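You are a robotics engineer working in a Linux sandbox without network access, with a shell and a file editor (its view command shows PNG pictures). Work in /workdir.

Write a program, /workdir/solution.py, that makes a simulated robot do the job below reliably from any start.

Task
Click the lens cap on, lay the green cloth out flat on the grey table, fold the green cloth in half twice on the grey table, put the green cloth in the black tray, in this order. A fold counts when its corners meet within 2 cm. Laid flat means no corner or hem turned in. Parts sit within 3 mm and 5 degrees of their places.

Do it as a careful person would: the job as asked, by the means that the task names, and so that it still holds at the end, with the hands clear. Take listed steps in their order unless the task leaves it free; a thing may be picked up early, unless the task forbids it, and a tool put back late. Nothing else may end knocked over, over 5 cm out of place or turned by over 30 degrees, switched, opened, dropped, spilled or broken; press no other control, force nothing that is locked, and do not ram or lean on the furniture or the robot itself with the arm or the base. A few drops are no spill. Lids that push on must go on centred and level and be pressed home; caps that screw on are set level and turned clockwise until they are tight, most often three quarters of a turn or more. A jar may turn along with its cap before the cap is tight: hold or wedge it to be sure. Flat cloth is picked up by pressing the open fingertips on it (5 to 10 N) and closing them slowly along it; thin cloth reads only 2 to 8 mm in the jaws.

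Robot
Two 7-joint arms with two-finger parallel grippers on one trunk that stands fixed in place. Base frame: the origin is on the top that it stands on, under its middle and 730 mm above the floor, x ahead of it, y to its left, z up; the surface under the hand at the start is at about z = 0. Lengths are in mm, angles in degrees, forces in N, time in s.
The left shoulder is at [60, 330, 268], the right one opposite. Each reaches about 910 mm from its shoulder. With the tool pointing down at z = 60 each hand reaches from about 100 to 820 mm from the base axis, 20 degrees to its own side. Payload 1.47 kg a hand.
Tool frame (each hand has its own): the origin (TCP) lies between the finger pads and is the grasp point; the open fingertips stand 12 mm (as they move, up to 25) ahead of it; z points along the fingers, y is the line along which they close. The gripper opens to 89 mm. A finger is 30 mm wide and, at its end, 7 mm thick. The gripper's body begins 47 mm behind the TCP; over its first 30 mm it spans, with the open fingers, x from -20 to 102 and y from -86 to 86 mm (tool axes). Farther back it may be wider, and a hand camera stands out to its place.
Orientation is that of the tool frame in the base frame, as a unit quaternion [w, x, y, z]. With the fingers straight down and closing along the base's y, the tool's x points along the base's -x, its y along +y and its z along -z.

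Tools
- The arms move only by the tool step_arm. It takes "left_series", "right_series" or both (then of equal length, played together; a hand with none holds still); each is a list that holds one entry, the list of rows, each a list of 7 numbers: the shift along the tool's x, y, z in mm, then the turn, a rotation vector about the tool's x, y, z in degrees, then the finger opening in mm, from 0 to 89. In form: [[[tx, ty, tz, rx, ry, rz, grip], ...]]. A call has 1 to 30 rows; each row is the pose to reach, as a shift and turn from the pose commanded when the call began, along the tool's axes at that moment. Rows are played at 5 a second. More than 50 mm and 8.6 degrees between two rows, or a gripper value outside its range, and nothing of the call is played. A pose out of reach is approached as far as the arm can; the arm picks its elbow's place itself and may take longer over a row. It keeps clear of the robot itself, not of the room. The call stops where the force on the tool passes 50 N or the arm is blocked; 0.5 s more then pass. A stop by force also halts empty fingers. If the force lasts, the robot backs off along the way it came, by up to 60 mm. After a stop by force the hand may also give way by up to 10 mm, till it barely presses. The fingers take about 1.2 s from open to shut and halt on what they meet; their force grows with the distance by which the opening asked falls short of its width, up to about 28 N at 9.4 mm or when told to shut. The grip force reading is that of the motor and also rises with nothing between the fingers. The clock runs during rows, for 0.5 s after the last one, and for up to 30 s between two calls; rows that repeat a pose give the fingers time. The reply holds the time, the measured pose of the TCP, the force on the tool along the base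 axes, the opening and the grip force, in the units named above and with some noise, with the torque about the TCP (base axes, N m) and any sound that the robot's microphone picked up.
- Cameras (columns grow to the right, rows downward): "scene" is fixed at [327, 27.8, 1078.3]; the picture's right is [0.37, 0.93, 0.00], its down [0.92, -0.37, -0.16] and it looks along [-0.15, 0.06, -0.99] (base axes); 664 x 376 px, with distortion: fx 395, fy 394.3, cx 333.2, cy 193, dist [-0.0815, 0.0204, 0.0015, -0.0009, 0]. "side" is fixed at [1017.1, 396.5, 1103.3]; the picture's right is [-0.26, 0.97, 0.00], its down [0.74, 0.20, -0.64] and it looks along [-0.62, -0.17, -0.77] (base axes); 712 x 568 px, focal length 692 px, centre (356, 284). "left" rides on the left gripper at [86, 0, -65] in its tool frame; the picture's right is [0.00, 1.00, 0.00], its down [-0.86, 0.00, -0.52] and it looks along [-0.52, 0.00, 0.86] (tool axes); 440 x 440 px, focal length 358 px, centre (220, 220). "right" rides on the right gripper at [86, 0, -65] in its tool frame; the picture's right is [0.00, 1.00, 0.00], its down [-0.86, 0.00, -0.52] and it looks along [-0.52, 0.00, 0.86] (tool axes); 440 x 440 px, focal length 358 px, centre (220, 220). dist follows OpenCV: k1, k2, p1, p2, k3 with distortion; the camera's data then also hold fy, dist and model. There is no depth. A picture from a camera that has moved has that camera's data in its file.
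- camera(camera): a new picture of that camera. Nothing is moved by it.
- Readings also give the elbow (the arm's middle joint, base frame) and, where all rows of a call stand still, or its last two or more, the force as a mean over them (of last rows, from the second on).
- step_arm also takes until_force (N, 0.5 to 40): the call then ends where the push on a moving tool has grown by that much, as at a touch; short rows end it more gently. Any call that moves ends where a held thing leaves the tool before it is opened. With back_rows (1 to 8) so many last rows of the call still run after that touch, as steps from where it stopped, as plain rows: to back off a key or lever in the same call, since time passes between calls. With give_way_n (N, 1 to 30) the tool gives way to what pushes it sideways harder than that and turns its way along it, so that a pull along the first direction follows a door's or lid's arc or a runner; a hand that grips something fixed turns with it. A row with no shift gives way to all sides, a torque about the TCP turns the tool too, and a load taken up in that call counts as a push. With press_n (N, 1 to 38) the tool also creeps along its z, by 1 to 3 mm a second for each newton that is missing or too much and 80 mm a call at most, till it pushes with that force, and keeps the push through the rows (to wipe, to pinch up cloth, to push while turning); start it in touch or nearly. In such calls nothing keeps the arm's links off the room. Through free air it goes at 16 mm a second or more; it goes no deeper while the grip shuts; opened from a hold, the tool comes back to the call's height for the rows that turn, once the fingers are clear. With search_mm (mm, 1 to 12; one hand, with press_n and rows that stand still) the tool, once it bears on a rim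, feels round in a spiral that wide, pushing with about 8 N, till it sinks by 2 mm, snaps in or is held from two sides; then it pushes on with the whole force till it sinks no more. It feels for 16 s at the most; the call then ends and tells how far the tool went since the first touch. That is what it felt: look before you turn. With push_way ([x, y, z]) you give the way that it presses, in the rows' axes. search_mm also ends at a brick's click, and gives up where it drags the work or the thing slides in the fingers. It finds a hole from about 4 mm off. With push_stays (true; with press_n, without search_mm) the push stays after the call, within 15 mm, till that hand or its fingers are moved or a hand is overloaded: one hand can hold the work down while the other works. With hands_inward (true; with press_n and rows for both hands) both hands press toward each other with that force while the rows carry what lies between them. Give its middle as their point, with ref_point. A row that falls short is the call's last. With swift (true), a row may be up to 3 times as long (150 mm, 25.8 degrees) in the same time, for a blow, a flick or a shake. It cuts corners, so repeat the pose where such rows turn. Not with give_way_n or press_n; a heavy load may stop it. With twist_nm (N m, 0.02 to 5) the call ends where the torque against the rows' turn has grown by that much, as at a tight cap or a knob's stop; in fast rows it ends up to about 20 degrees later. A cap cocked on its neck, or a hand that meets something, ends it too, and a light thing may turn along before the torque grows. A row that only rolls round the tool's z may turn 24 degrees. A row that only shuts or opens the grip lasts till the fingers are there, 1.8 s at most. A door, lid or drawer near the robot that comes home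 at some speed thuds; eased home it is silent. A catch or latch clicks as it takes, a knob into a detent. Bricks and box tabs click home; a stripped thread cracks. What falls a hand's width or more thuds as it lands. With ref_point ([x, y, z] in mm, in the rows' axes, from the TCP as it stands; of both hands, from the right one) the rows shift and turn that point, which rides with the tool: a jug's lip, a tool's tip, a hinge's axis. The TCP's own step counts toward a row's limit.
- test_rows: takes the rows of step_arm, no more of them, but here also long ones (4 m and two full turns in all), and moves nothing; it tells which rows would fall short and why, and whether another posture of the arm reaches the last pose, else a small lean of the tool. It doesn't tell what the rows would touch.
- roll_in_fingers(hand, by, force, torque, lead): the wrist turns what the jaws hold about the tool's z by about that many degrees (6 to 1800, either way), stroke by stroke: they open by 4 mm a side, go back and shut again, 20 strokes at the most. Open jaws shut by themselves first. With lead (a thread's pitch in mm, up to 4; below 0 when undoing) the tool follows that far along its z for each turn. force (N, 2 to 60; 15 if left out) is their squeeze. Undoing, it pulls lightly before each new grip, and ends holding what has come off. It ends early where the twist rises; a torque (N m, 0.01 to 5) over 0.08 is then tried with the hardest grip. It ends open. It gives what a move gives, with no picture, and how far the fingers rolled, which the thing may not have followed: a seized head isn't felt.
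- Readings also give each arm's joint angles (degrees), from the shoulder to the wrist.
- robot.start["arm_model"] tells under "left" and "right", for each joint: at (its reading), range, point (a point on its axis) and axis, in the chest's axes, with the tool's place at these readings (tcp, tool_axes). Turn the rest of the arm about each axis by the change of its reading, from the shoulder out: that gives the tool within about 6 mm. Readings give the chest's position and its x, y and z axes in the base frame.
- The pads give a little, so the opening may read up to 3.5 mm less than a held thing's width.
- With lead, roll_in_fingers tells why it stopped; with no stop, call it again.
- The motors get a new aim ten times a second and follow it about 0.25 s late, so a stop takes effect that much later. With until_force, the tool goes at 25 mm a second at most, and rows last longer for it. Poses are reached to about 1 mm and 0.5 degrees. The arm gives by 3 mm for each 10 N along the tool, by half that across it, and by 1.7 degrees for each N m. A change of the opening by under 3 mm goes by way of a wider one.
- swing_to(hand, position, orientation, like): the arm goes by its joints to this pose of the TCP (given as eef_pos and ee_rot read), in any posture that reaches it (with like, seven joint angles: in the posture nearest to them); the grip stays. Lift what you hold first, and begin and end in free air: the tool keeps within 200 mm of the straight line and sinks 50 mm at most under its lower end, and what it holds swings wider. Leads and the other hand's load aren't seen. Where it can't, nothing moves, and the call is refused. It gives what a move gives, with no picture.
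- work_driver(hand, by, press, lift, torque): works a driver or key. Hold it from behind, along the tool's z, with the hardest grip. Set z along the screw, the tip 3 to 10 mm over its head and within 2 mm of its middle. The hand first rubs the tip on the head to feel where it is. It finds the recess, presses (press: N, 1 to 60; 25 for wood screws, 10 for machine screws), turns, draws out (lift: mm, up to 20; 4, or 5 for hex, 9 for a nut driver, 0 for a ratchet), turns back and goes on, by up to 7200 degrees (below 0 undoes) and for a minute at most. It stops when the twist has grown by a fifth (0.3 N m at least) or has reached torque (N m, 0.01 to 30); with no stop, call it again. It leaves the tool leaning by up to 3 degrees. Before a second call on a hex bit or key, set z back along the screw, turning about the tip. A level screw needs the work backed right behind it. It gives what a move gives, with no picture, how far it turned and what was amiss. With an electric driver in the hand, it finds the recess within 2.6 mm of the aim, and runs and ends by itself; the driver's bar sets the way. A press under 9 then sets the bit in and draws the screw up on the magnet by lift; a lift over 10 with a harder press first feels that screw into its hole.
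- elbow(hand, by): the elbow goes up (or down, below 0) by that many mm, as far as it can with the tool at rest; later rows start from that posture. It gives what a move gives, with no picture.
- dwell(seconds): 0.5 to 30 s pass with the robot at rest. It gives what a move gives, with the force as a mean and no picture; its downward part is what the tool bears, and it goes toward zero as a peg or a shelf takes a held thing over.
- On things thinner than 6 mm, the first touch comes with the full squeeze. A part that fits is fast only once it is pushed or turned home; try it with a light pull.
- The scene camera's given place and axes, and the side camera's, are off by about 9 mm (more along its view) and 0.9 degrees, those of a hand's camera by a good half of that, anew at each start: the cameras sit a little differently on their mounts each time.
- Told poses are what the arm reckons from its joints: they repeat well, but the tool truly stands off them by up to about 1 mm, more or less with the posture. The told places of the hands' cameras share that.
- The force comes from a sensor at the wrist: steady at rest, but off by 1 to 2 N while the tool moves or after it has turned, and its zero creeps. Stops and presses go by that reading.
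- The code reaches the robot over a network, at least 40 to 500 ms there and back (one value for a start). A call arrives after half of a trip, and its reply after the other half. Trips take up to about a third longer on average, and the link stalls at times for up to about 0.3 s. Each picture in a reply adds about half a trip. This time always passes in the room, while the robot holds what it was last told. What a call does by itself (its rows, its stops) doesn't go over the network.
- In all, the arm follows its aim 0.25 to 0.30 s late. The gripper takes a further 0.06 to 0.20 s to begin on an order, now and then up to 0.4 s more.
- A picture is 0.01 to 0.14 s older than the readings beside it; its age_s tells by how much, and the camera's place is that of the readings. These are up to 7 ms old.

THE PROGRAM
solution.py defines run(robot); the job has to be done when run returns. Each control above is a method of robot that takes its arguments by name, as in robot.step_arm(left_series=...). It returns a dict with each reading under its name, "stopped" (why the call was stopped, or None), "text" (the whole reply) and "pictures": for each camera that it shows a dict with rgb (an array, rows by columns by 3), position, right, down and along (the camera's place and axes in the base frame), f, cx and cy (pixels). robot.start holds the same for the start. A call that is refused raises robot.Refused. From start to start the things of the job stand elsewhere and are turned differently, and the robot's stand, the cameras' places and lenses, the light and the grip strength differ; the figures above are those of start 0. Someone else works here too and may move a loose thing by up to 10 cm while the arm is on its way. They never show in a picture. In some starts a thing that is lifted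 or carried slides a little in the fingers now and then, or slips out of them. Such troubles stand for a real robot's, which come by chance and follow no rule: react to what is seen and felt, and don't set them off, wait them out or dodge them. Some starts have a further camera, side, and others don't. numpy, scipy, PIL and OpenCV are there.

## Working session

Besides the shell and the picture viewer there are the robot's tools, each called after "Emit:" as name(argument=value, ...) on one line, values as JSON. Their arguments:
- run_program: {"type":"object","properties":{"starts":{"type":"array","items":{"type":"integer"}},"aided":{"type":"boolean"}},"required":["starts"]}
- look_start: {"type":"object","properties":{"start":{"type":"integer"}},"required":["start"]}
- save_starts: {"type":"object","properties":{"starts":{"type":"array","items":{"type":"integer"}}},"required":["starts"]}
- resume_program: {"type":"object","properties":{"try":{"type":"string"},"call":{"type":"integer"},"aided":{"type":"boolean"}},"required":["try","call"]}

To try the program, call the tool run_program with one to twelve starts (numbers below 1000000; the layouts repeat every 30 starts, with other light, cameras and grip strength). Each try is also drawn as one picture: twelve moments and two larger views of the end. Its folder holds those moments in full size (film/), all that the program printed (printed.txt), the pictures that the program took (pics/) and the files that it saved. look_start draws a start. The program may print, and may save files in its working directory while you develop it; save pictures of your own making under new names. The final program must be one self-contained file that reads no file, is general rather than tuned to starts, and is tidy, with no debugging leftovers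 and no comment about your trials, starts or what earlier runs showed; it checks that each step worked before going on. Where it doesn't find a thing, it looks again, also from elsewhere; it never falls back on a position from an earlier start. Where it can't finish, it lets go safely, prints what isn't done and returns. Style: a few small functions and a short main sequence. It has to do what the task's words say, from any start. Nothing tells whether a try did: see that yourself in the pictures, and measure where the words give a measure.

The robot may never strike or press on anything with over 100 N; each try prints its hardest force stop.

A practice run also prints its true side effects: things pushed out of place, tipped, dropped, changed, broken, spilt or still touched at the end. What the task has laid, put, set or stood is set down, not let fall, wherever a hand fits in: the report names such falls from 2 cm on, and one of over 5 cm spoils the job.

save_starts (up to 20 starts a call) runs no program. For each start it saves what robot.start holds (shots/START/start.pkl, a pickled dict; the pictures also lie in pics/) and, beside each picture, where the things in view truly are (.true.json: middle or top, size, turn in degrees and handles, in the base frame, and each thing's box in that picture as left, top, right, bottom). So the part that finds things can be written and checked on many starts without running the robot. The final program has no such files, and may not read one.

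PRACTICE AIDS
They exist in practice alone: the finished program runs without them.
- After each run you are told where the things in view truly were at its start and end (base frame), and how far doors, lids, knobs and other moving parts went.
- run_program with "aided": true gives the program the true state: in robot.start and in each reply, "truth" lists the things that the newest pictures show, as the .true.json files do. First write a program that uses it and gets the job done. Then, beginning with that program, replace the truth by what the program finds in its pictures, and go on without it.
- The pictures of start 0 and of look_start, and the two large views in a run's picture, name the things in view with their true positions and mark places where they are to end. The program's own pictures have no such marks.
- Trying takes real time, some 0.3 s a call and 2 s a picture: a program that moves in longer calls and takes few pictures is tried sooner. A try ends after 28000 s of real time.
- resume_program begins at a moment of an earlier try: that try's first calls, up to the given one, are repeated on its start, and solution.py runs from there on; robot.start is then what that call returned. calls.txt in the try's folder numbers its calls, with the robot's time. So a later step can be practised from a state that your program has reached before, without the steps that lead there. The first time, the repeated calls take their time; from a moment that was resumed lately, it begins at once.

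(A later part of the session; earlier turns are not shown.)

```bash
cd /workdir; cat src/a_rig.py src/b_see.py
```

```text
"""Cap the lens, then spread the green cloth, fold it twice and put it in the tray.

The tray takes up the part of the table that both hands reach, so it is slid aside for the
work on the cloth and slid back at the end. Everything is seen with the left hand's camera.

Places are in the table frame: the base frame turned about z until x runs along the table's
long edge, toward the end with the tray. Lengths are in mm, angles in degrees.
"""
from collections import namedtuple
from itertools import chain, combinations, permutations

import cv2
import numpy as np
from scipy import ndimage, optimize
from scipy.spatial.transform import Rotation, Slerp

LEFT, RIGHT = HANDS = ("left", "right")
SIDE = {LEFT: 1, RIGHT: -1}
OPEN, SHUT = 89.0, 0.0
TIP = 24.5                                      # shut fingertips ahead of the TCP
CAMERA_PLACE = np.array([86.0, 0.0, -65.0])     # in the tool frame
MOUNT_PLAY = np.array([4, 4, 8, 0.4, 0.4, 0.4])  # usual shift and turn of the camera on its mount
OVERHEAD = 600.0                                # height of the camera for an overview
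REACH = 705.0                                   # from the shoulder, with the tool upright
CLOTH = 312.0                                   # side of the square cloth
NIP = 32.0                                      # opening with which cloth is pinched up
FLAP = 22.0                                     # how far a hem juts over the table's edge to be gripped
SCOOP = 26.0                                    # lean of the fingers that go under it
TRAY, TRAY_HEIGHT, TRAY_FLOOR = np.array([274.0, 234.0]), 30.0, 4.0
CAP_PROFILE = ((26.5, 0), (27.5, 2), (27.5, 14), (26.5, 16))        # (radius, height)
LENS_RADIUS, LENS_HEIGHT = 28.0, 54.0
RING_RADIUS, RING_HEIGHT = 27.2, 46.0           # the bright ring round the lens
SEAT = 52.0                                     # height of the cap's rim when it is home
HOVER = 74.0                                    # and when it is carried

Pose = namedtuple("Pose", "place turn grip", defaults=(None, None, None))


class Setback(Exception):
    """A step did not work out."""


def require(condition, otherwise):
    if not condition:
        raise Setback(otherwise)


# ---------------------------------------------------------------- geometry

def unit(angle):
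    return np.array([np.cos(np.radians(angle)), np.sin(np.radians(angle))])


def axes(angle):
    return np.array([unit(angle), unit(angle + 90)])


def bearing(vector):
    return np.degrees(np.arctan2(vector[1], vector[0]))


def length(vectors):
    return np.linalg.norm(vectors, axis=-1)


def wrap(angle, period=360.0):
    return (angle + period / 2) % period - period / 2


def at(point, height):
    return np.array([point[0], point[1], height], float)


def grid(low, high, height=0.0, pitch=1.0):
    """Points of a level plane, as an array indexed [y, x]."""
    x, y = np.meshgrid(np.arange(low[0], high[0], pitch), np.arange(low[1], high[1], pitch))
    return np.stack([x, y, np.full(x.shape, height)], -1)


def circle(radius, angles):
    return np.c_[radius * unit(angles).T, np.zeros(len(angles))]


def outside(offsets, size, yaw=0.0):
    """How far offsets from a rectangle's middle lie outside it; below zero within it."""
    beyond = abs(offsets @ axes(yaw).T) - np.divide(size, 2)
    return length(np.maximum(beyond, 0)) + np.minimum(beyond.max(-1), 0)


def aim(heading, lean=0.0):
    """Tool pointing down, its camera on the side `heading`, the fingers swung that way by `lean`."""
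    return Rotation.from_euler("ZYX", [heading, -lean, 180], degrees=True)


def viewpoint(target, distance, heading, slant=0.0):
    """The pose that shows `target` clear of the fingers, the line of sight swung by `slant` to `heading`."""
    turn = aim(heading, 19 + slant)
    return Pose(target - aim(heading, slant).apply([0, 0, distance]) - turn.apply(CAMERA_PLACE), turn)


# ---------------------------------------------------------------- the robot

class Rig:
    """The robot and its newest readings, in the table frame."""

    def __init__(self, robot):
        self.robot = robot
        self.state = dict(robot.start)
        self.grip = {hand: min(OPEN, self.gap(hand)) for hand in HANDS}
        self.camera_error = np.zeros(6)         # shift and turn of the camera on its mount
        self.use_frame(0.0)

    def use_frame(self, yaw):
        self.frame = Rotation.from_euler("z", -yaw, degrees=True)
        self.ahead = wrap(-yaw)
        self.shoulder = {hand: self.frame.apply([60, SIDE[hand] * 330, 0])[:2] for hand in HANDS}
        self.rest = Pose(at(self.shoulder[RIGHT] + 330 * unit(self.ahead), 300), aim(self.ahead))

    def call(self, tool, **arguments):
        try:
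            reply = getattr(self.robot, tool)(**arguments)
        except self.robot.Refused as refusal:
            raise Setback(f"{tool} was refused: {refusal}") from refusal
        self.state.update(reply)
        return reply

    def place(self, hand):
        return self.frame.apply(self.state[hand + "_eef_pos"])

    def turn(self, hand):
        return self.frame * Rotation.from_quat(np.roll(self.state[hand + "_ee_rot"], -1))

    def gap(self, hand):
        return self.state[hand + "_finger_gap"]

    def holds(self, hand):
        return self.gap(hand) > (0.6 if self.grip[hand] == SHUT else self.grip[hand] + 8)

    def facing(self, point, hand=LEFT):
        return self.ahead + wrap(bearing(point[:2] - self.shoulder[hand]) - self.ahead)

    def view(self, picture):
        return View(picture, self.frame, self.camera_error)

    def look(self):
        return self.view(self.call("camera", camera=LEFT)["pictures"][LEFT])

    def series(self, waypoints):
        """The rows for waypoints, each of which gives a Pose by hand."""
        series = {}
        for hand in waypoints[0]:
            place, back = self.place(hand), self.turn(hand).inv()
            series[hand + "_series"] = [[
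                np.r_[back.apply(pose.place - place), (back * pose.turn).as_rotvec(degrees=True),
                      np.clip(pose.grip, SHUT, OPEN)].tolist() for pose in (poses[hand] for poses in waypoints)]]
        return series

    def sample(self, waypoints, step, least):
        """Cut the ways between waypoints into steps. What a Pose leaves out stays as it was."""
        last = {hand: Pose(self.place(hand), self.turn(hand), self.grip[hand]) for hand in waypoints[0]}
        for poses in waypoints:
            goal = {hand: Pose(*(old if new is None else new for old, new in zip(last[hand], poses[hand])))
                    for hand in poses}
            shift = {hand: goal[hand].place - last[hand].place for hand in poses}
            spin = {hand: (last[hand].turn.inv() * goal[hand].turn).as_rotvec() for hand in poses}
            count = np.ceil(max(max(least, length(shift[hand]) / step, np.degrees(length(spin[hand])) / 7.8)
                                for hand in poses))
            for t in np.arange(1, count + 1) / count:
                yield {hand: Pose(last[hand].place + t * shift[hand],
                                  last[hand].turn * Rotation.from_rotvec(t * spin[hand]),
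                                  (1 - t) * last[hand].grip + t * goal[hand].grip) for hand in poses}
            last = goal

    def move(self, *waypoints, step=45.0, least=1, **options):
        """Take the hands through the waypoints together; tells whether they arrived."""
        while True:
            steps = list(self.sample(waypoints, step, least))
            steps, waypoints, step, least = steps[:30], steps[30:], 49.0, 1
            stopped = self.call("step_arm", **self.series(steps), **options)["stopped"]
            self.grip.update({hand: pose.grip for hand, pose in steps[-1].items()})
            if stopped or not waypoints:
                return not stopped and all(length(self.place(hand) - pose.place) < 8
                                           for hand, pose in steps[-1].items())

    def go(self, hand, *poses, **options):
        return self.move(*({hand: pose} for pose in poses), **options)

    def can_go(self, hand, *poses):
        return "fall short" not in self.call("test_rows", **self.series([{hand: pose} for pose in poses]))["text"]

    def rise(self, height=130.0, hands=HANDS):
        for _ in range(3):
            if low := {hand: Pose(at(self.place(hand), height)) for hand in hands if self.place(hand)[2] < height - 8}:
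                self.move(low)

    def swing(self, hand, pose):
        """Go to a pose in free air, if possible by the joints, ending elbow up with the wrist mid-range."""
        back = self.frame.inv()
        facing = self.facing(pose.place, hand) - self.ahead
        if length(self.place(hand) - pose.place) < 3:
            return
        try:
            self.call("swing_to", hand=hand, position=back.apply(pose.place).tolist(),
                      orientation=np.roll((back * pose.turn).as_quat(), 1).tolist(),
                      like=[float(-SIDE[hand] * facing), -20.0, 0.0, 120.0, 0.0, 80.0, 0.0])
        except Setback:
            require(self.go(hand, pose), f"the {hand} hand is held up")


# ---------------------------------------------------------------- pictures

class View:
    """A picture with its geometry, put right by the error of the camera's mount."""

    def __init__(self, picture, frame, error):
        self.picture = picture
        self.rgb = np.asarray(picture["rgb"], np.float32)
        told = frame.apply([picture[key] for key in ("right", "down", "along")])
        self.place = frame.apply(picture["position"]) + error[:3] @ told
        self.axes = Rotation.from_rotvec(error[3:], degrees=True).as_matrix() @ told

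    def project(self, points):
        local = (points - self.place) @ self.axes.T
        centre = np.array([self.picture["cx"], self.picture["cy"]]) - 0.5
        return centre + self.picture["f"] * local[..., :2] / np.maximum(local[..., 2:], 1.0)

    def colours(self, points):
        """The colours seen at a 2-d array of points; NaN outside the picture."""
        pixels = self.project(points).astype(np.float32)
        return cv2.remap(self.rgb, pixels[..., 0], pixels[..., 1], cv2.INTER_LINEAR, borderValue=(np.nan,) * 3)

    def shades(self, points):
        """Log brightness at a 2-d array of points; NaN where the cloth hides them."""
        rgb = self.colours(points)
        return np.where(is_green(rgb), np.nan, np.log(rgb.mean(-1) + 15))


def is_green(rgb):
    red, green, blue = np.moveaxis(rgb, -1, 0)
    return (green > 1.3 * red + 3) & (green > 1.2 * blue + 3)


def largest_outline(mask):
    outlines, _ = cv2.findContours(mask.astype(np.uint8), cv2.RETR_EXTERNAL, cv2.CHAIN_APPROX_NONE)
    return max(outlines, key=cv2.contourArea)[:, 0] if outlines else None


def find_cap(view, near, within, free=np.eye(3)[:2], arc=180):
    """The middle of the red cap's lower rim, sought along the ways `free`; None if it is not that near.

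    The silhouette is used as far as `arc` to both sides of its top, which is the near side of the rim.
    """
    red, green, blue = np.moveaxis(cv2.GaussianBlur(view.rgb, (0, 0), 0.7), -1, 0)
    excess = red - np.maximum(green, blue)
    labels, _ = ndimage.label((excess > 0.36 * red + 4) & (green < 1.3 * blue + 12)
                              & (excess > 0.3 * ndimage.maximum_filter(excess, 31)))
    within_edge = excess > np.maximum(0.42 * ndimage.maximum_filter(excess, 11), 7)
    shell = np.concatenate([circle(radius, np.arange(0, 360, 4)) + (0, 0, z) for radius, z in CAP_PROFILE])
    ways = unit(np.linspace(-arc, arc, 25) - 90)
    area = cv2.contourArea(cv2.convexHull(view.project(near + shell).astype(np.float32)))
    for label in 1 + np.flatnonzero(np.bincount(labels.ravel())[1:] > 0.3 * area):
        mask = ndimage.binary_dilation(labels == label, iterations=3) & within_edge
        extent = (largest_outline(mask) @ ways).max(0) + 0.3
        fit = optimize.least_squares(lambda shift: (view.project(near + shift @ free + shell) @ ways).max(0) - extent,
                                     np.zeros(len(free)), loss="soft_l1", f_scale=0.7)
        whole = mask[1:-1, 1:-1].sum() == mask.sum()
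        find_cap.last = np.median(abs(fit.fun)).round(2), round(area ** 0.5)  # DEV
        if whole and np.median(abs(fit.fun)) < 0.9 + 0.006 * area ** 0.5 and length(fit.x) < within:
            return near + fit.x @ free
    return None


def find_lens(view, room):
    """The foot of the lens, by its dark front rim with the lighter table all round; None if it is not in view."""
    feet = grid(view.place[:2] - 400, view.place[:2] + 400, 0, 2)
    table, top = view.shades(feet), view.shades(feet + (0, 0, LENS_HEIGHT))

    def around(shade, radius):
        steps = np.round(circle(radius / 2, np.arange(0, 360, 15))).astype(int)
        return np.array([np.roll(shade, (y, x), (0, 1)) for x, y, _ in steps])

    beside = np.fmax(around(table, LENS_RADIUS + 7), around(top, LENS_RADIUS + 7))
    score = np.sort(np.nan_to_num(beside - around(top, LENS_RADIUS - 3.5)), 0)[1:4].mean(0)
    score[(room.margin(feet) < 10) | (room.off_tray(feet[..., :2]) < 10) | (length(feet) < 110)] = 0
    foot = feet.reshape(-1, 3)[score.argmax()]
    LOG('lens', foot.round(), score.max().round(2), score[length(feet - foot) > 50].max().round(2))
    return foot if score.max() > 0.28 else None


def find_ring(view, near, within):
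    """The middle of the bright ring round the lens, from close by; None if it is not that near."""
    arc = circle(RING_RADIUS, bearing(view.place[:2] - near[:2]) + np.linspace(-62, 62, 49))

    def contrast(middles):
        below, on, above = (view.shades(middles[:, None] + arc + (0, 0, z)) for z in (-3.5, 0, 3.5))
        return np.nan_to_num(on - np.maximum(below, above)).mean(1)

    def off_ring(middle, rays):
        return length(view.place + rays * (middle[2] - view.place[2]) / rays[:, 2:] - middle) - RING_RADIUS

    middles = grid(near[:2] - within, near[:2] + within, RING_HEIGHT).reshape(-1, 3)
    middle = middles[np.argmax(contrast(middles))]
    across = np.outer(np.linspace(-4, 4, 41), (0, 0, 1))
    for _ in range(6):
        shade = np.nan_to_num(view.colours(middle + arc[:, None] + across).mean(-1))
        weight = np.maximum(shade - (shade.max(1) + shade.min(1))[:, None] / 2, 1e-6)
        crest = middle + arc + weight @ across / weight.sum(1)[:, None]
        middle = optimize.least_squares(off_ring, middle, args=(crest - view.place,), loss="cauchy", f_scale=0.3).x
    return middle if contrast(middle[None])[0] > 0.4 and abs(middle[2] - RING_HEIGHT) < 16 else None


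def find_tray(view, near):
    """(x, y, yaw) of the dark rectangle of the tray's rim."""
    ends = np.array([(1, 1), (-1, 1), (-1, -1), (1, -1)])
    rim = np.concatenate([np.linspace(a, b, 20)[2:-2] for a, b in zip(ends, np.roll(ends, -1, 0))])

    def best_fit(middle, within, yaws, band):
        middles = grid(middle - within, middle + within, TRAY_HEIGHT, within / 20).reshape(-1, 1, 3)
        out, dark = (np.array([view.shades(middles + (rim * TRAY / 2 + step * np.trunc(rim)) @ axes(yaw) @ np.eye(2, 3))
                               for yaw in yaws]) for step in (band, -band))
        scores = np.clip(np.nan_to_num(out - dark), -0.3, 1.2).mean(-1)
        row, column = np.unravel_index(scores.argmax(), scores.shape)
        return at(middles[column, 0], wrap(yaws[row], 180)), scores.max()

    tray, _ = best_fit(near[:2], 200, np.arange(-90, 90, 6), 12)
    tray, score = best_fit(tray[:2], 40, tray[2] + np.r_[-6:7, 84:97], 3)
    LOG('tray', tray.round(1), round(score, 2))
    require(score > 0.2, "the tray is not in sight")
    return tray


def find_table(views, middle):
    """(yaw, y of the edge, x of the end) of the table's corner, which is greyer than the floor."""
    points = grid(middle - 340, middle + 340, 0, 3)
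    points[..., :2] += np.random.default_rng(0).uniform(0, 3, points[..., :2].shape)
    rgb = np.array([view.colours(points) for view in views])
    tint = np.log(rgb + 5) @ (-0.5, 1, -0.5)
    usable = (rgb.mean(-1) > 0.45 * np.nanmedian(rgb)) & (abs(tint) < 0.2) & (length(points[..., :2] - middle) < 339)
    places = np.broadcast_to(points[..., :2], usable.shape + (2,))[usable] - middle
    tint = np.clip(tint[usable] - np.percentile(tint[usable], 30), 0, 0.06)
    angles, steps = np.arange(0, 360, 0.25), []
    for angle in angles:
        bins = (places @ unit(angle) + 340).astype(int)
        profile = np.bincount(bins, tint, 680) / (np.bincount(bins, None, 680) + 18)
        steps.append(ndimage.gaussian_filter1d(profile, 3, order=1))
    best, offsets = np.max(steps, 1), np.argmax(steps, 1) - 339.5 + middle @ unit(angles)
    end = np.argmax(np.minimum(best, np.roll(best, 360)) + 0.5 * (best + np.roll(best, 360)))
    return angles[end], 4 - offsets[end - 360], offsets[end] - 5


class Cloth:
    """The cloth's outline on the table, as one overview shows it."""

    def __init__(self, view, height=2.0):
        self.origin, self.height = np.round(view.place[:2]) - 380, height
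        image = view.colours(grid(self.origin, self.origin + 760, height))
        self.image = image  # DEV
        mask = ndimage.binary_opening(is_green(cv2.GaussianBlur(image, (0, 0), 0.8)))
        pixels = largest_outline(ndimage.binary_closing(mask, iterations=2))
        require(pixels is not None and cv2.contourArea(pixels) > 4000, "the cloth is not in sight")
        if cv2.contourArea(pixels, oriented=True) < 0:
            pixels = pixels[::-1].copy()
        self.mask = cv2.fillPoly(np.zeros(mask.shape, np.float32), [pixels], 1.0)
        self.outline = pixels + self.origin         # runs anticlockwise
        self.middle = np.argwhere(self.mask).mean(0)[::-1] + self.origin
        self.spread = self.mask.sum() / CLOTH ** 2
        roughness = self.roughness(np.nan_to_num(np.log(image[..., 1] + 5)))
        bends = {int(np.argmin(length(pixels - bend))) for bend in cv2.approxPolyDP(pixels, 4, True)[:, 0]}
        # For each bend of the outline: how much it looks like one of the cloth's own corners, 0 to 1.
        self.bends = {k: self.squareness(k) / (1 + (roughness[pixels[k, 1], pixels[k, 0]] / 0.022) ** 2)
                      for k in bends}

    def roughness(self, shade):
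        """How much the shading varies round each point, as it does over creases."""
        core = ndimage.binary_erosion(self.mask, iterations=4).astype(np.float32)

        def blur(values, sigma):
            return cv2.GaussianBlur(values * core, (0, 0), sigma) / (cv2.GaussianBlur(core, (0, 0), sigma) + 1e-6)

        return blur(np.hypot(*np.gradient(blur(shade, 2))), 22)

    def squareness(self, index):
        """1 where the outline makes a crisp right angle, falling to 0 for other shapes."""
        arms, misfit = np.roll(self.outline, -index, 0) - self.outline[index], 0.0
        for reach, usual, tolerance in ((14, 100, 24), (45, 94, 16), (70, 93, 35)):
            far = arms[length(arms) >= min(reach, length(arms).max())]
            misfit += (((bearing(far[-1]) - bearing(far[0])) % 360 - usual) / tolerance) ** 2
        return np.exp(-misfit)

    def cover(self, points):
        return ndimage.map_coordinates(self.mask, np.moveaxis(points - self.origin, -1, 0)[::-1], order=1)

    def stretch(self, first, last):
        """The outline from one index on to another."""
        return np.roll(self.outline, -first, 0)[:(last - first) % len(self.outline) + 1]

    def quadrangle(self):
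        """Corners of the four straight sides that fit the outline best, anticlockwise."""
        corners = cv2.boxPoints(cv2.minAreaRect(self.outline.astype(np.float32))).astype(float)
        for _ in range(3):
            sides = np.roll(corners, -1, 0) - corners
            offsets = self.outline[:, None] - corners
            share = (offsets * sides).sum(-1) / length(sides) ** 2
            nearest = np.argmin(length(offsets - np.clip(share, 0, 1)[..., None] * sides), 1)
            lines = []
            for k in range(4):
                points = self.outline[(nearest == k) & (abs(share[:, k] - 0.5) < 0.46)]
                if len(points) < 10:
                    return corners
                dx, dy, x, y = cv2.fitLine(points.astype(np.float32), cv2.DIST_HUBER, 0, 0.01, 0.01).ravel()
                lines.append([dy, -dx, dx * y - dy * x])
            meets = np.cross(np.roll(lines, 1, 0), lines)
            if abs(meets[:, 2]).min() < 0.5:
                return corners
            corners = meets[:, :2] / meets[:, 2:]
        return corners

    def is_rectangle(self, short, long, slack):
        """Whether the outline is a rectangle with sides in those ranges, to within `slack`."""
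        corners = self.quadrangle()
        sides = np.sort(length(np.roll(corners, -1, 0) - corners))
        cut_off = length(self.outline[:, None] - corners).min(0).max()
        stray = max(abs(cv2.pointPolygonTest(corners.astype(np.float32), point.tolist(), True))
                    for point in self.outline)
        LOG('rect', sides.round().astype(int).tolist(), round(cut_off), round(stray))
        return (short[0] < sides[0] and sides[1] < short[1] and long[0] < sides[2] and sides[3] < long[1]
                and max(cut_off, stray) < slack)

    def side(self, way):
        """The ends, anticlockwise, of the side that faces along `way`."""
        corners = self.quadrangle()
        sides = corners - np.roll(corners, 1, 0)
        k = np.argmax(sides @ unit(way + 90) / length(sides))
        return corners[[k - 1, k]]

    def frame(self, way):
        """The middle of the side opposite the one that faces along `way`, and axes that point at that one."""
        origin = self.side(way + 180).mean(0)
        return origin, axes(bearing(self.side(way).mean(0) - origin))
```

```bash
cd /workdir; cat src/c_room.py src/d_cap.py
```

```text
# ---------------------------------------------------------------- the table and what stands on it

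class Room:
    """What is known of the table and the things on it."""

    def __init__(self, edge, end, tray):
        self.edge, self.end = edge, end     # y of the long edge, x of the end
        self.tray = self.tray_home = tray
        self.lens = None

    def margin(self, points):
        """How far points lie inside the table's edge and end."""
        return np.minimum(points[..., 1] - self.edge, self.end - points[..., 0])

    def off_tray(self, points):
        return outside(points - self.tray[:2], TRAY, self.tray[2])

    def off_lens(self, middles, size, yaw=0.0):
        """How far rectangles with those middles keep off the lens."""
        return outside(self.lens[:2] - middles, size, yaw) - LENS_RADIUS

    def free_patch(self, width, depth=CLOTH, hands=0.0):
        """The middle of a patch of that size clear of the tray and the edges and, wider by `hands`, of the lens."""
        middles = grid((self.end - 400, self.edge), (self.end, self.edge + 300), 0, 3)[..., :2].reshape(-1, 2)
        clear = np.min([self.margin(middles + (width / 2, -depth / 2)),
                        (self.off_lens(middles, (width + hands, depth + 40)) - 10) / 2,
                        middles[:, 0] - width / 2 - (self.tray[0] + TRAY[0] / 2) - 15], 0)
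        handy = length(middles - (self.end - 200, self.edge + depth / 2))
        return middles[np.argmax(np.minimum(clear, 10) - 0.02 * handy)]


def lookouts(rig):
    """Overviews from one place after another in front of the left arm."""
    for turn, radius in ((10, 280), (-40, 280), (35, 300), (-20, 430), (-75, 300), (-10, 240)):
        heading = rig.ahead + turn
        rig.swing(LEFT, viewpoint(at(rig.shoulder[LEFT] + radius * unit(heading), 0), OVERHEAD, heading, -8))
        yield rig.look()


def first_found(views, find, what):
    for view in views:
        try:
            found = find(view)
        except Setback:
            continue
        if found is not None:
            return found
    raise Setback(f"{what} is nowhere to be seen")


def mount_error(frame, *marks):
    """The error of the camera's mount that makes views agree. Each mark is a list of (view, place seen)."""
    def misfit(guess):
        rays = [View(view.picture, frame, guess[:6]).project(at(place, seen[2])) - view.project(seen)
                for place, sightings in zip(guess[6:].reshape(-1, 2), marks) for view, seen in sightings]
        return np.r_[guess[:6] / MOUNT_PLAY, np.ravel(rays) / 0.3]

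    fit = optimize.least_squares(misfit, np.r_[np.zeros(6), np.ravel([sightings[0][1][:2] for sightings in marks])])
    LOG('mount', fit.x.round(2), (0.3 * fit.fun[6:]).round(1))
    require(abs(fit.fun).max() < 6, "the views don't agree")
    return fit.x[:6]


def explore(rig):
    """Look round: find the cloth, the table's corner beside it and the tray, and calibrate the camera."""
    rig.use_frame(0.0)
    rig.camera_error = np.zeros(6)
    rig.swing(RIGHT, rig.rest)
    further = lookouts(rig)
    around = [next(further), next(further)]
    middle = first_found(chain(around[::-1], further), Cloth, "the cloth").middle
    above = []
    for turn in (-80, -15, 55):
        rig.go(LEFT, viewpoint(at(middle, 0), OVERHEAD, rig.facing(middle) + turn))
        above.append(rig.look())
    caps = ((view, find_cap(view, at(view.place, 0), 700)) for view in around + above)
    marks = [(view, at(Cloth(view).middle, 2)) for view in above], [pair for pair in caps if pair[1] is not None]
    rig.camera_error = mount_error(rig.frame, *filter(None, marks))
    yaw, edge, end = find_table([rig.view(view.picture) for view in above], middle)
    LOG('table', yaw, round(edge), round(end))
    rig.use_frame(yaw)
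    view = rig.view(above[1].picture)
    room = Room(edge, end, find_tray(view, view.place))
    require(min(room.margin(np.array([room.tray[:2], *rig.shoulder.values()]))) > 0, "the table's edges are unclear")
    return room


def overview(rig, room, wide=False):
    """Look down on the end of the table, if `wide` as far as the parked tray, with the right hand out of the way."""
    back, height = (325, OVERHEAD + 60) if wide else (225, OVERHEAD - 60)
    rig.rise(150)
    rig.swing(RIGHT, rig.rest)
    rig.swing(LEFT, viewpoint(np.array([room.end - back, room.edge + 150, 0]), height, -90))
    if rig.grip[LEFT] < 70:
        rig.go(LEFT, Pose(grip=OPEN))
    view = rig.look()
    cap = find_cap(view, at(room.lens, SEAT), 150)
    if cap is not None:
        room.lens = cap
    return view


def slide_tray(rig, room, route):
    """Take the tray by its near wall and slide it through the places (x, y, yaw) of the route."""
    def on_wall(tray, height=36.0):
        return Pose(at(tray[:2] + (-30, -TRAY[1] / 2 + 1) @ axes(tray[2]), height), aim(tray[2]))

    require(rig.go(RIGHT, on_wall(room.tray, 130)._replace(grip=30), on_wall(room.tray, 62))
            and rig.go(RIGHT, on_wall(room.tray), until_force=8), "the fingers don't get down to the tray's wall")
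    rig.go(RIGHT, Pose(grip=SHUT))
    require(rig.holds(RIGHT), "the fingers missed the tray's wall")
    rig.go(RIGHT, *map(on_wall, route), step=25)
    rig.go(RIGHT, Pose(grip=24))
    room.tray = find_tray(overview(rig, room, wide=True), route[-1])
    require(length(room.tray[:2] - route[-1][:2]) < 20 and abs(room.tray[2] - route[-1][2]) < 8,
            "the tray didn't come along")


def tray_lane(room):
    """The y along which the tray passes the lens."""
    return np.clip(room.lens[1] - TRAY[1] / 2 - LENS_RADIUS - 20, room.edge + 40, room.edge + 90)


def park_tray(rig, room):
    """Slide the tray out of the way, unless it is there; gives an overview."""
    view = overview(rig, room, wide=True)
    x, y, yaw = room.tray = find_tray(view, room.tray)
    stop, lane = room.end - 535, tray_lane(room)
    if abs(x - stop) < 22 and abs(y - lane) < 30 and abs(yaw) < 9:
        return view
    slide_tray(rig, room, np.array([(x, lane, yaw / 2), (max(x - 60, stop), lane, 0), (stop, lane, 0)]))
    return rig.look()


def return_tray(rig, room):
    room.tray = find_tray(overview(rig, room, wide=True), room.tray)
    (x, _, yaw), lane = room.tray_home, tray_lane(room)
    slide_tray(rig, room, np.array([(x - 60, lane, 0), (x, lane, yaw / 2), room.tray_home]))


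# ---------------------------------------------------------------- the lens cap

def go_round(rig, pose):
    """Take the left hand to a pose in an arc round its shoulder."""
    shoulder = rig.shoulder[LEFT]
    ends = [(length(place[:2] - shoulder), rig.facing(place), place[2], t)
            for t, place in enumerate((rig.place(LEFT), pose.place))]
    turn = Slerp([0, 1], Rotation.concatenate([rig.turn(LEFT), pose.turn]))
    require(rig.go(LEFT, *(Pose(at(shoulder + radius * unit(angle), height), turn(t), pose.grip)
                           for radius, angle, height, t in np.linspace(*ends, 7)[1:])), "the left hand is held up")


def close_look(rig, target):
    go_round(rig, viewpoint(target, 200, rig.facing(target), -52))
    return rig.look()


def on_cap(foot, heading, lean):
    """The pose that has a cap, standing at `foot`, between the fingertips."""
    turn = aim(heading, lean)
    return Pose(foot + at(-8 * unit(heading), 9) - turn.apply([0, 0, 21.5]), turn)


def raised(pose, by):
    return pose._replace(place=pose.place + (0, 0, by))


def locate_lens(rig, room):
    def find(view):
        foot = find_lens(view, room)
        return None if foot is None else find_ring(close_look(rig, at(foot, RING_HEIGHT)), foot, 25)

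    return first_found(lookouts(rig), find, "the lens")


def locate_cap(rig):
    def find(view):
        foot = find_cap(view, at(view.place, 0), 700)
        return None if foot is None else find_cap(close_look(rig, at(foot, 16)), foot, 30, np.eye(3))

    return first_found(lookouts(rig), find, "the cap")


def cap_grasp(rig, room, cap, lean):
    """The grasp of the cap that leaves the hand the most room."""
    def room_for_hand(heading):
        fingers_and_camera = cap[:2] + [(0, -46), (0, 46), (110, 0)] @ axes(heading)
        return min(room.off_lens(cap[:2] + 45 * unit(heading), (140, 140), heading),
                   np.clip(room.off_tray(fingers_and_camera).min() - 10, -10, 20)) - abs(heading - rig.facing(cap)) / 4

    for heading in sorted(rig.facing(cap) + np.arange(-75, 76, 15), key=room_for_hand, reverse=True):
        grasp = on_cap(at(cap, 0), heading, lean)._replace(grip=74)
        if rig.can_go(LEFT, grasp):
            return grasp
    raise Setback("the cap is out of reach")


def grip_cap(rig, cap, grasp):
    """Close the fingers on the cap; gives its place in the tool's frame."""
    cap = find_cap(rig.look(), cap, 12, np.eye(3))
    require(cap is not None, "the cap has been moved")
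    rig.go(LEFT, raised(grasp, 22), step=25)
    require(rig.go(LEFT, grasp, until_force=4), "the fingers met something")
    rig.go(LEFT, Pose(grip=40))
    require(abs(rig.gap(LEFT) - 54.5) < 2.5, "the cap is not in the fingers")
    return rig.turn(LEFT).inv().apply(cap - rig.place(LEFT))


def centre_cap(rig, room, held):
    """Bring the held cap just over the lens, also if it has sunk in the fingers."""
    level = False
    for tolerance in (0.7, 0.7, 0.7, 1.0, 1.0, 1.5, 2.0):
        view, cap = rig.look(), rig.place(LEFT) + rig.turn(LEFT).apply(held)
        seen = find_cap(view, cap - (0, 0, 4), 7, np.array([view.axes[0], (0, 0, 1)]), arc=55)
        if seen is not None:
            level, cap, held = True, seen, rig.turn(LEFT).inv().apply(seen - rig.place(LEFT))
        ring = find_ring(view, room.lens, 20)
        require(ring is not None, "the lens is not where it was")
        ring += (ring - view.place) * (room.lens[2] - ring[2]) / (ring[2] - view.place[2])
        offset = ring + at(-unit(rig.facing(ring)), SEAT - RING_HEIGHT + 11) - cap
        LOG('centre', offset.round(1), seen is not None, held.round(1), SPY.T.get('lens cap', {}).get('tilt'))
        if length(offset[:2]) < tolerance and abs(offset[2]) < 2.5:
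            return require(level, "the cap has tilted in the fingers")
        offset[2] = max(offset[2], -6)
        rig.go(LEFT, Pose(rig.place(LEFT) + offset * (1 - 0.3 / max(length(offset[:2]), 1))), least=2)
    raise Setback("the cap won't line up with the lens")


def press_down(rig, *forces):
    """Press straight down with one force after another, until something clicks; tells whether it did."""
    for force in forces:
        rig.go(LEFT, Pose(), least=5, push_way=rig.turn(LEFT).inv().apply([0, 0, -1]).tolist(), press_n=force)
        if "heard: snap" in rig.state["text"]:
            return True
    return False


def release_cap(rig, clear):
    rig.go(LEFT, Pose(), Pose(grip=74), least=2)
    rig.rise(clear, [LEFT])


def put_cap_back(rig, grasp):
    above = raised(grasp, HOVER)._replace(grip=None)
    if rig.holds(LEFT) and rig.place(LEFT)[2] > HOVER:
        rig.rise(above.place[2], [LEFT])
        go_round(rig, above)
        rig.go(LEFT, Pose(grasp.place - (0, 0, 3)), until_force=5)
    release_cap(rig, above.place[2])


def is_capped(rig, room, within):
    view = close_look(rig, at(room.lens, RING_HEIGHT))
    ring = find_ring(view, room.lens, 20)
    LOG('capped', within, SPY.T.get('lens cap'), SPY.T.get('camera lens'))
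    return ring is not None and find_cap(view, ring + (0, 0, SEAT - RING_HEIGHT), within, np.eye(3)) is not None


def cap_lens(rig, room):
    """Set the cap on the lens, let it go and click it home with the fingertips."""
    room.lens, cap = locate_lens(rig, room), locate_cap(rig)
    nearest = length(np.array([cap[:2], room.lens[:2]]) - rig.shoulder[LEFT]).min()
    lean = np.interp(nearest, (100, 170), (-35, -25))       # the wrist needs the room
    grasp, over_lens = cap_grasp(rig, room, cap, lean), on_cap(at(room.lens, HOVER), rig.facing(room.lens), lean)
    clear = over_lens.place[2]
    go_round(rig, raised(grasp, HOVER))
    try:
        held = grip_cap(rig, cap, grasp)
        rig.rise(clear, [LEFT])
        go_round(rig, over_lens)
        centre_cap(rig, room, held)
        clicked = press_down(rig, 6, 10)
        seated = Pose(rig.place(LEFT), rig.turn(LEFT), 74)
        release_cap(rig, clear + 8)
        rig.go(LEFT, Pose(grip=SHUT))
        clicked |= press_down(rig, 6, 22, 36)
        rig.rise(clear + 25, [LEFT])
        if not is_capped(rig, room, 8 if clicked else 2.5):
            go_round(rig, raised(seated, 25))
            rig.go(LEFT, seated, until_force=4)
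            rig.go(LEFT, Pose(grip=40))
            raise Setback("the cap didn't click")
    except Setback:
        put_cap_back(rig, grasp)
        raise
```

```bash
cd /workdir; cat src/e_cloth.py
```

```text
# ---------------------------------------------------------------- handling the cloth

ALONG = {LEFT: aim(-90), RIGHT: aim(-90)}                   # the fingers close along the line
ACROSS = {LEFT: aim(0, 15), RIGHT: aim(0)}                  # or across it,
LEANING_APART = {LEFT: aim(0, -12), RIGHT: aim(0, 12)}      # also where they have to come close together


class Hold(namedtuple("Hold", "middle line span stance opening", defaults=(ALONG, NIP))):
    """A level line with a hand at each end, the left one ahead; `stance` is each hand's turn from the line."""

    def poses(self, height, middle=None, roll=0.0, grip=None):
        """The poses that have the fingertips on the line, taken to that height and middle."""
        middle = self.middle if middle is None else np.array(middle)
        frame = Rotation.from_euler("ZX", [self.line, roll], degrees=True)
        return {hand: Pose(at(middle + SIDE[hand] * self.span / 2 * unit(self.line), height)
                           - (frame * turn).apply([0, 0, TIP]), frame * turn, grip)
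                for hand, turn in self.stance.items()}

    def shifted(self, rig, shift=(0, 0), up=0.0, apart=0.0, grip=None):
        """The poses that the hands have now, shifted."""
        return {hand: Pose(rig.place(hand) + at(shift + SIDE[hand] * apart / 2 * unit(self.line), up), grip=grip)
                for hand in self.stance}


def hold_between(left, right):
    return Hold((left + right) / 2, bearing(left - right), length(left - right))


def single_hold(rig, hand, point, closing, opening=NIP):
    """One hand's hold on a point, with the fingers closing that way."""
    facing = rig.facing(point, hand)
    return Hold(point, facing + wrap(closing - 90 - facing, 180), 0, {hand: aim(0)}, opening)


def in_reach(rig, hold):
    return all(255 < length(pose.place[:2] - rig.shoulder[hand]) < REACH for hand, pose in hold.poses(0).items())


def make_way(rig, hand):
    """Take the other hand out of the way."""
    if hand == LEFT:
        rig.swing(RIGHT, rig.rest)
    else:
        rig.swing(LEFT, Pose(at(rig.shoulder[LEFT] + (400, -100), 300), aim(0)))


def press_on(rig, hold):
    """Press the open fingertips on the cloth; gives the height that they came to."""
    require(rig.move(hold.poses(110, grip=hold.opening)), "the hands can't get over the cloth")
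    rig.move(hold.poses(12), step=30)
    require(not rig.state["stopped"], "the hands met something over the cloth")
    rig.move(hold.shifted(rig), least=5, press_n=7)
    return np.mean([rig.place(hand)[2] for hand in hold.stance]) - TIP


def carry(rig, *waypoints, step=36.0):
    """Move with the cloth in hand, and make sure that it is still there."""
    rig.move(*waypoints, step=step)
    require(not rig.state["stopped"] and all(map(rig.holds, waypoints[0])), "the cloth is not in the fingers")


def pinch(rig, hold):
    """Close the pressed fingertips slowly along the cloth, and lift it a little; gives the new hold."""
    slack = np.clip(hold.span - 160, 0, hold.opening - 6) if hold.stance is ALONG else 0
    press_on(rig, hold)
    rig.move(hold.shifted(rig, apart=-slack, grip=SHUT), least=6, press_n=7)
    rig.move(hold.shifted(rig), least=2, press_n=3)
    carry(rig, hold.shifted(rig, up=30), step=15)
    return hold._replace(span=hold.span - slack)


def slide(rig, hold, pivot, goal, turn=0.0):
    """Slide the cloth under the fingertips, so that its point `pivot` comes to `goal` while it turns by `turn`."""
    shift = goal + (hold.middle - pivot) @ axes(turn) - hold.middle
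    shift *= 1 + 1.5 / max(length(shift), 3)        # the arms give a little
    turn += np.clip(turn, -4, 4) if hold.span == 0 else 0
    height = press_on(rig, hold)
    rig.move(*(hold._replace(line=hold.line + t * turn).poses(height, hold.middle + t * t * shift)
               for t in np.linspace(0, 1, 2 + int(abs(turn) / 7.5))[1:]), step=16, press_n=7)


def clamp(rig, room, x, width):
    """Take the ends of a side that juts over the table's edge, with one finger of each hand under all layers."""
    hold = Hold(np.array([x, room.edge]), 0, max(width - 16, 125), ACROSS if width > 220 else LEANING_APART)

    def lower_finger_at(inward, height, opening):
        inward, height = (inward, height) + (opening / 2, -12.5 * (opening / OPEN) ** 3) @ axes(SCOOP)
        return hold.poses(height, hold.middle + (0, inward), SCOOP, opening)

    rig.rise()
    rig.move(hold.poses(110, hold.middle, 10, 76), lower_finger_at(-45, 25, 76))
    require(rig.move(lower_finger_at(-19, -26, 76), step=25), "the fingers don't get under the hem")
    rig.move(lower_finger_at(-10, -5, 76), lower_finger_at(-1, 5, 60), lower_finger_at(-1, 5, SHUT), least=4)
    PEEK(rig, 'clamped')
    LOG('gaps', rig.gap(LEFT), rig.gap(RIGHT), 'Fy', *(rig.frame.apply(rig.state[h + '_wrist_force'])[1].round() for h in HANDS))
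    return hold


def let_hem_fall(rig, hold, way):
    """Open the leading fingers, so that the clamped hem tips over along `way`, and lift the hands off."""
    rig.move(hold.shifted(rig, 14 * unit(way), 1, grip=30), hold.shifted(rig, 24 * unit(way), 45), least=4)


def lay_diagonally(rig, room, hand):
    """Lay the cloth that hangs from one hand down across the free part of the table."""
    middle = room.free_patch(CLOTH)
    end, way, hang = (middle + (120, 105), 39, 380) if hand == LEFT else (middle + (-60, 100), 90, 260)
    hold, start = Hold(end, way, 0, {hand: ALONG[hand]}), end - (hang + 25) * unit(way)
    carry(rig, hold.poses(330, rig.place(hand)[:2]), hold.poses(hang + 60, start))
    carry(rig, hold.poses(hang + 20, start), hold.poses(hang - 12, start + 45 * unit(way)), hold.poses(15), step=26)
    rig.move(hold.shifted(rig, 15 * unit(way), grip=60), least=4)
    rig.rise()


def lift_taut(rig, room, hold):
    """Lift the pinched cloth and draw it taut in the air, along the table; gives the new hold."""
    station = room.free_patch(CLOTH) - (0, 30)
    carry(rig, *(hold._replace(line=(1 - t) * hold.line).poses(170 + 180 * t ** 0.5, (1 - t) * hold.middle + t * station)
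                 for t in np.linspace(0.05, 1, 5)))
    hold = hold._replace(middle=station, line=0)
    rig.move(hold._replace(span=min(hold.span + 150, 390)).poses(350), until_force=2)
    span = length(rig.place(LEFT) - rig.place(RIGHT))
    LOG('span', round(hold.span), round(span), 'gaps', rig.gap(LEFT), rig.gap(RIGHT))
    return hold._replace(span=span - 5)


def draw_in(rig, room, hold, end, roll=0.0):
    """Lower the hanging cloth beside the table and draw it in over the edge."""
    x, beside = end[0], room.edge - 30
    carry(rig, hold.poses(370, (x, beside), -25), hold.poses(150, (x, beside), -10), hold.poses(70, (x, beside + 50)),
          hold.poses(22, end - (0, 45), roll), hold.poses(9, end, roll), step=32)


def set_down(rig, room):
    """After a setback: lay down what the hands still hold of the cloth, and open them."""
    holding = [hand for hand in HANDS if rig.holds(hand) and rig.place(hand)[2] > 70][:1]
    rig.move({hand: Pose(grip=36) for hand in HANDS if hand not in holding})
    rig.rise()
    for hand in holding:
        make_way(rig, hand)
        lay_diagonally(rig, room, hand)


# ---------------------------------------------------------------- spreading the cloth

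def pinch_point(cloth, room, near, closing):
    """The point closest to `near` where both fingertips land on cloth that lies firm, with some to spare."""
    points = near + grid((-90, -90), (91, 91), 0, 2)[..., :2].reshape(-1, 2)
    points = points[(cloth.cover(points) > 0.5) & (room.off_lens(points, (134, 40), closing) > 2)]
    for offset in np.linspace(-1, 1, 5) * (NIP / 2 + 9):
        tip = points[:, None] + np.c_[np.full(15, offset), np.linspace(-14, 14, 15)] @ axes(closing)
        firm = (room.margin(tip) > -5) | (room.off_tray(tip) < 0)
        points = points[((cloth.cover(tip) * firm).mean(1) > 0.62) & (abs(room.off_tray(tip) + 5).min(1) > 12)]
    return points[np.argmin(length(points - near))] if len(points) else None


def hold_at_ends(rig, cloth, room, start, end):
    """The hold near two places of the outline; None if the hands can't take it."""
    line = wrap(bearing(end - start) - 35, 180) + 35
    right, left = (pinch_point(cloth, room, place, line) for place in sorted((start, end), key=unit(line).dot))
    if left is None or right is None:
        return None
    hold = hold_between(left, right)
    return hold if hold.span > 165 and in_reach(rig, hold) else None


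def hems(cloth, held_side):
    """(merit, start, end) of the stretches of the outline that look like a free hem, best first."""
    choices = []
    for first, last in permutations(cloth.bends, 2):
        points = cloth.stretch(first, last)
        chord = points[-1] - points[0]
        share, outward = length(chord) / CLOTH, unit(bearing(chord) - 90)
        worse, better = sorted([cloth.bends[first], cloth.bends[last]])
        merit = (np.interp(share, (0.64, 0.92, 0.97), (0.64, 0.92, 0.97 + 1.2 * cloth.spread ** 3)) + better + 0.6 * worse
                 - abs((points - points[0]) @ outward).max() / 40 - 0.7 * (outward @ held_side > 0.8))
        if 0.64 < share < 1.08 and merit > 0.7:
            choices.append((merit, points[0], points[-1]))
    return sorted(choices, key=lambda choice: -choice[0])[:12]


def far_pairs(cloth, random):
    """(0, one, other) of the outline's tips that lie far apart and look most like corners, best first."""
    tips = list(cloth.bends)
    tips = [tips[k] for k in cv2.convexHull(cloth.outline[tips].astype(np.float32), returnPoints=False)[:, 0]]
    pairs = sorted(combinations(tips, 2), reverse=True, key=lambda pair: random.uniform(0, 0.15) + 0.3 * sum(
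        map(cloth.bends.get, pair)) + length(np.subtract(*cloth.outline[list(pair)])) / CLOTH)
    return [(0, *cloth.outline[list(pair)]) for pair in pairs[:12]]


def corner_hold(rig, cloth, room, held_side, random):
    """The left hand's hold on what looks most like a free corner."""
    def merit(index):
        arm = cloth.outline[index] - cloth.middle
        return cloth.bends[index] + (length(arm) - arm @ held_side) / 400 + random.uniform(0, 0.15)

    for index in sorted(cloth.bends, key=merit, reverse=True):
        corner = cloth.outline[index]
        inward = cloth.outline[length(cloth.outline - corner) < 50].mean(0) - corner
        point = pinch_point(cloth, room, corner, bearing(inward) + 90)
        if point is not None and in_reach(rig, hold := single_hold(rig, LEFT, point, bearing(inward) + 90)):
            return hold
    raise Setback("the cloth offers no hold")


def hang_by_tips(rig, room, hold):
    """Pinch the cloth up at two places, let the rest fall open and lay it down again."""
    hold = lift_taut(rig, room, pinch(rig, hold))
    depth = min(CLOTH, CLOTH ** 2 / (hold.span + 64))
    draw_in(rig, room, hold, room.free_patch(hold.span + 64, depth, 90) + (0, depth / 2 - 30))
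    rig.move(hold.shifted(rig, apart=NIP - 6, grip=NIP), least=4)


def hang_by_hem(rig, room, hold, hem_middle):
    """Slide a whole hem over the table's edge, hang the cloth up by it and lay it down again."""
    x, y = room.free_patch(CLOTH)
    jutting = np.array([x, room.edge - FLAP])
    slide(rig, hold, hem_middle, jutting, -hold.line)
    hold = clamp(rig, room, x, CLOTH)
    carry(rig, hold.poses(110, jutting + (0, 70), 15), hold.poses(350, jutting + (0, 120), -10))
    draw_in(rig, room, hold, jutting + (0, CLOTH - 40), -6)
    let_hem_fall(rig, hold, 90)
    slide(rig, hold._replace(middle=jutting + (0, CLOTH - 70), span=240), jutting - (0, 16), (x, y - CLOTH / 2))


def comb(rig, room, hold):
    """Slide the cloth out by its far side until the near side hangs down and falls open, and slide it back taut."""
    x, y = room.free_patch(CLOTH)
    slide(rig, hold, hold.middle, (x, room.edge + 140), -hold.line)
    rig.move(hold.shifted(rig, (0, y + CLOTH / 2 - 55 - room.edge - 140)), step=14, press_n=7)


def iron(rig, room, cloth, corner):
    """Turn a corner's tip out: one fingertip pins the cloth while the other wipes outward."""
    way = bearing(corner - cloth.middle)
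    hold = single_hold(rig, LEFT if length(corner - rig.shoulder[LEFT]) > 280 else RIGHT, corner - 42 * unit(way), way, 4)
    if room.off_lens(corner - 18 * unit(way), (140, 50), way) > 0 and in_reach(rig, hold):
        make_way(rig, *hold.stance)
        press_on(rig, hold)
        rig.move(hold.shifted(rig, 24 * unit(way), grip=52), least=10, press_n=7)
        rig.rise()


def spread_once(rig, room, cloth, last_move, stuck, random):
    """Make the move that suits how the cloth lies; gives its name."""
    if cloth.spread > 0.93 and room.margin(cloth.outline).min() <= -6 and last_move != "slide":
        DEBUG(cloth, None, "slide")
        far = hold_between(*cloth.side(90))
        slide(rig, far._replace(middle=far.middle - 55 * unit(far.line + 90), span=220), far.middle,
              room.free_patch(CLOTH) + (0, CLOTH / 2), -far.line)
        return "slide"
    turned_in = [corner for corner in cloth.quadrangle() if 7.5 < length(cloth.outline - corner).min() < 22]
    if cloth.spread > 0.95 and turned_in and last_move != "iron":
        DEBUG(cloth, None, "iron")
        for corner in turned_in:
            iron(rig, room, cloth, corner)
        return "iron"
    held_side = np.array({"corner": unit(39), "tips": (0, 1)}.get(last_move, (0, 0)))
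    choices = [] if stuck else hems(cloth, held_side) + far_pairs(cloth, random)
    for merit, start, end in choices:
        way, middle = bearing(end - start), (start + end) / 2
        hold = Hold(middle + 55 * unit(way + 90), wrap(way, 180), 200)
        if merit > 1.6 and length(end - start) > CLOTH - 25 and cloth.spread > 0.6 and in_reach(rig, hold):
            if abs(way) < 50:
                DEBUG(cloth, hold, f"hem {merit:.2f} {length(end - start):.0f}")
                hang_by_hem(rig, room, hold, middle)
                return "hem"
            if abs(way) > 160 and cloth.spread > 0.75 and last_move != "comb":
                DEBUG(cloth, hold, f"comb {merit:.2f} {length(end - start):.0f}")
                comb(rig, room, hold)
                return "comb"
    for merit, start, end in choices:
        if hold := hold_at_ends(rig, cloth, room, start, end):
            DEBUG(cloth, hold, f"tips {merit:.2f} {length(end - start):.0f}")
            hang_by_tips(rig, room, hold)
            return "tips"
    hold = corner_hold(rig, cloth, room, held_side, random)
    DEBUG(cloth, hold, "corner")
    pinch(rig, hold)
    lay_diagonally(rig, room, LEFT)
    return "corner"


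def spread_cloth(rig, room):
    """Work on the cloth until it lies flat as a whole square; gives its outline."""
    random, move, spreads = np.random.default_rng(0), None, []
    for _ in range(ROUNDS):
        view = persist(3, park_tray, rig, room, recover=set_down)
        cloth = first_found(chain([view], lookouts(rig)), Cloth, "the cloth")
        if cloth.spread > 0.9:
            cloth = Cloth(overview(rig, room))
        whole = (0.96 * CLOTH, 1.05 * CLOTH)
        if cloth.spread > 0.95 and cloth.is_rectangle(whole, whole, 9) and room.margin(cloth.outline).min() > -6:
            DEBUG(cloth, None, "flat")
            return cloth
        if rig.state["t"] > TMAX: break  # DEV
        spreads = [cloth.spread] if move == "corner" else spreads + [cloth.spread]
        stuck = (move == "tips" and cloth.spread < 0.3
                 or len(spreads) > 3 and max(spreads[-3:]) < min(spreads[-4] + 0.08, 0.65))
        try:
            move = spread_once(rig, room, cloth, move, stuck, random)
        except Setback as setback:
            print("Trying again:", setback)
            move = None
            set_down(rig, room)
    DEBUG(Cloth(overview(rig, room)), None, "last")
    raise Setback("the cloth won't lie flat")


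# ---------------------------------------------------------------- folding the cloth and putting it away

def line_up(rig, room, cloth, way, goal):
    """Turn and slide the cloth until its side that faced `way` lies along the table's edge, its middle at `goal`.

    Gives the cloth's outline and that side's ends, which are reckoned from the rest, as a jutting hem droops.
    """
    origin, frame = cloth.frame(way)
    ends = (cloth.side(way) - origin) @ frame.T
    for tolerance in (3, 3.5, 4, 5, 6):
        hem, turn = origin + ends @ frame, wrap(-bearing((ends[1] - ends[0]) @ frame))
        LOG('edge', (hem - goal).round(1).tolist(), round(turn, 1))
        if abs(hem[:, 1] - goal[1]).max() < tolerance and abs(hem[:, 0].mean() - goal[0]) < 15:
            return cloth, hem
        if cloth.spread > 0.75:
            leading = 0.82 if goal[1] < hem[:, 1].mean() else 0.18
            hold = Hold(origin + leading * (hem.mean(0) - origin), -turn, 220)
        elif cloth.spread > 0.37:
            hold = Hold((origin + hem.mean(0)) / 2, 90 - turn, 210)
        else:
            hold = Hold((origin + hem.mean(0)) / 2 + 20 * unit(-135 - turn), 45 - turn, 0, {LEFT: ALONG[LEFT]}, 80)
        slide(rig, hold, hem.mean(0), goal, turn)
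        cloth = Cloth(overview(rig, room), cloth.height)
        origin, frame = cloth.frame(-90)
        DEBUG(cloth, None, "fold-edge")
    raise Setback("the cloth won't come to the table's edge")


def fold(rig, room, cloth, way, x):
    """Bring the side that faces `way` over the table's edge at `x`, and lay it on the opposite one."""
    cloth, hem = line_up(rig, room, cloth, way, (x, room.edge - FLAP))
    near, far = hold_between(*hem[::-1]), hold_between(*cloth.side(90))
    hold = clamp(rig, room, near.middle[0], near.span)
    stroke = far.middle - (0, room.edge - near.middle[1] + 2) - hold.middle
    LOG('fold', far.middle.round(1), round(far.line, 1), round(near.line, 1), round(far.span), round(near.span), stroke.round(1))
    carry(rig, *(hold._replace(line=t * (far.line + near.line)).poses(height, hold.middle + t * stroke, roll)
                 for t, height, roll in ((0.1, 40, SCOOP), (0.33, 95, 15), (0.52, 102, 7), (0.82, 48, -3), (1, 12, -8))),
          step=16)
    PEEK(rig, 'down'); LOG('gaps', rig.gap(LEFT), rig.gap(RIGHT))
    let_hem_fall(rig, hold, 90)
    return Cloth(overview(rig, room), 2 * cloth.height + 1)


def fold_twice(rig, room, cloth):
    cloth = fold(rig, room, cloth, -90, room.free_patch(CLOTH)[0])
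    DEBUG(cloth, None, "fold1")
    CHECK(cloth.is_rectangle((140, 162), (300, 326), 10), "the first fold is not even")
    return fold_again(rig, room, cloth)


def fold_again(rig, room, cloth):
    cloth = fold(rig, room, cloth, 180, room.end - 235)
    DEBUG(cloth, None, "fold2")
    CHECK(cloth.is_rectangle((140, 168), (140, 168), 12), "the second fold is not even")
    return cloth


def put_in_tray(rig, room, cloth):
    """Lift the cloth by its four hems and lay it in the tray."""
    cloth, hem = line_up(rig, room, cloth, 180, (room.end - 255, room.edge - FLAP - 6))
    room.tray = find_tray(overview(rig, room, wide=True), room.tray)
    hold = clamp(rig, room, hem[:, 0].mean(), length(hem[1] - hem[0]))
    carry(rig, hold.poses(60, hold.middle + (0, 25), 15), hold.poses(175, hold.middle + (0, 110)), step=20)
    hold = hold._replace(line=room.tray[2])
    middle, inward = room.tray[:2] + 30 * unit(hold.line), unit(hold.line + 90)
    carry(rig, hold.poses(175, middle + 75 * inward), step=22)
    PEEK(rig, 'hung'); LOG('gaps', rig.gap(LEFT), rig.gap(RIGHT))
    carry(rig, *(hold.poses(height, middle + along * inward, roll) for height, along, roll in
                 ((140, 75, 0), (112, 55, 0), (45, -10, 5), (TRAY_FLOOR + 9, -42, 10))), step=14)
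    PEEK(rig, 'laid')
    let_hem_fall(rig, hold, hold.line - 90)
    cloth = Cloth(overview(rig, room, wide=True), 10)
    DEBUG(cloth, None, "tray")
    CHECK(cloth.is_rectangle((140, 168), (140, 168), 12) and room.off_tray(cloth.outline).max() < 0,
          "the cloth doesn't lie neatly in the tray")
```

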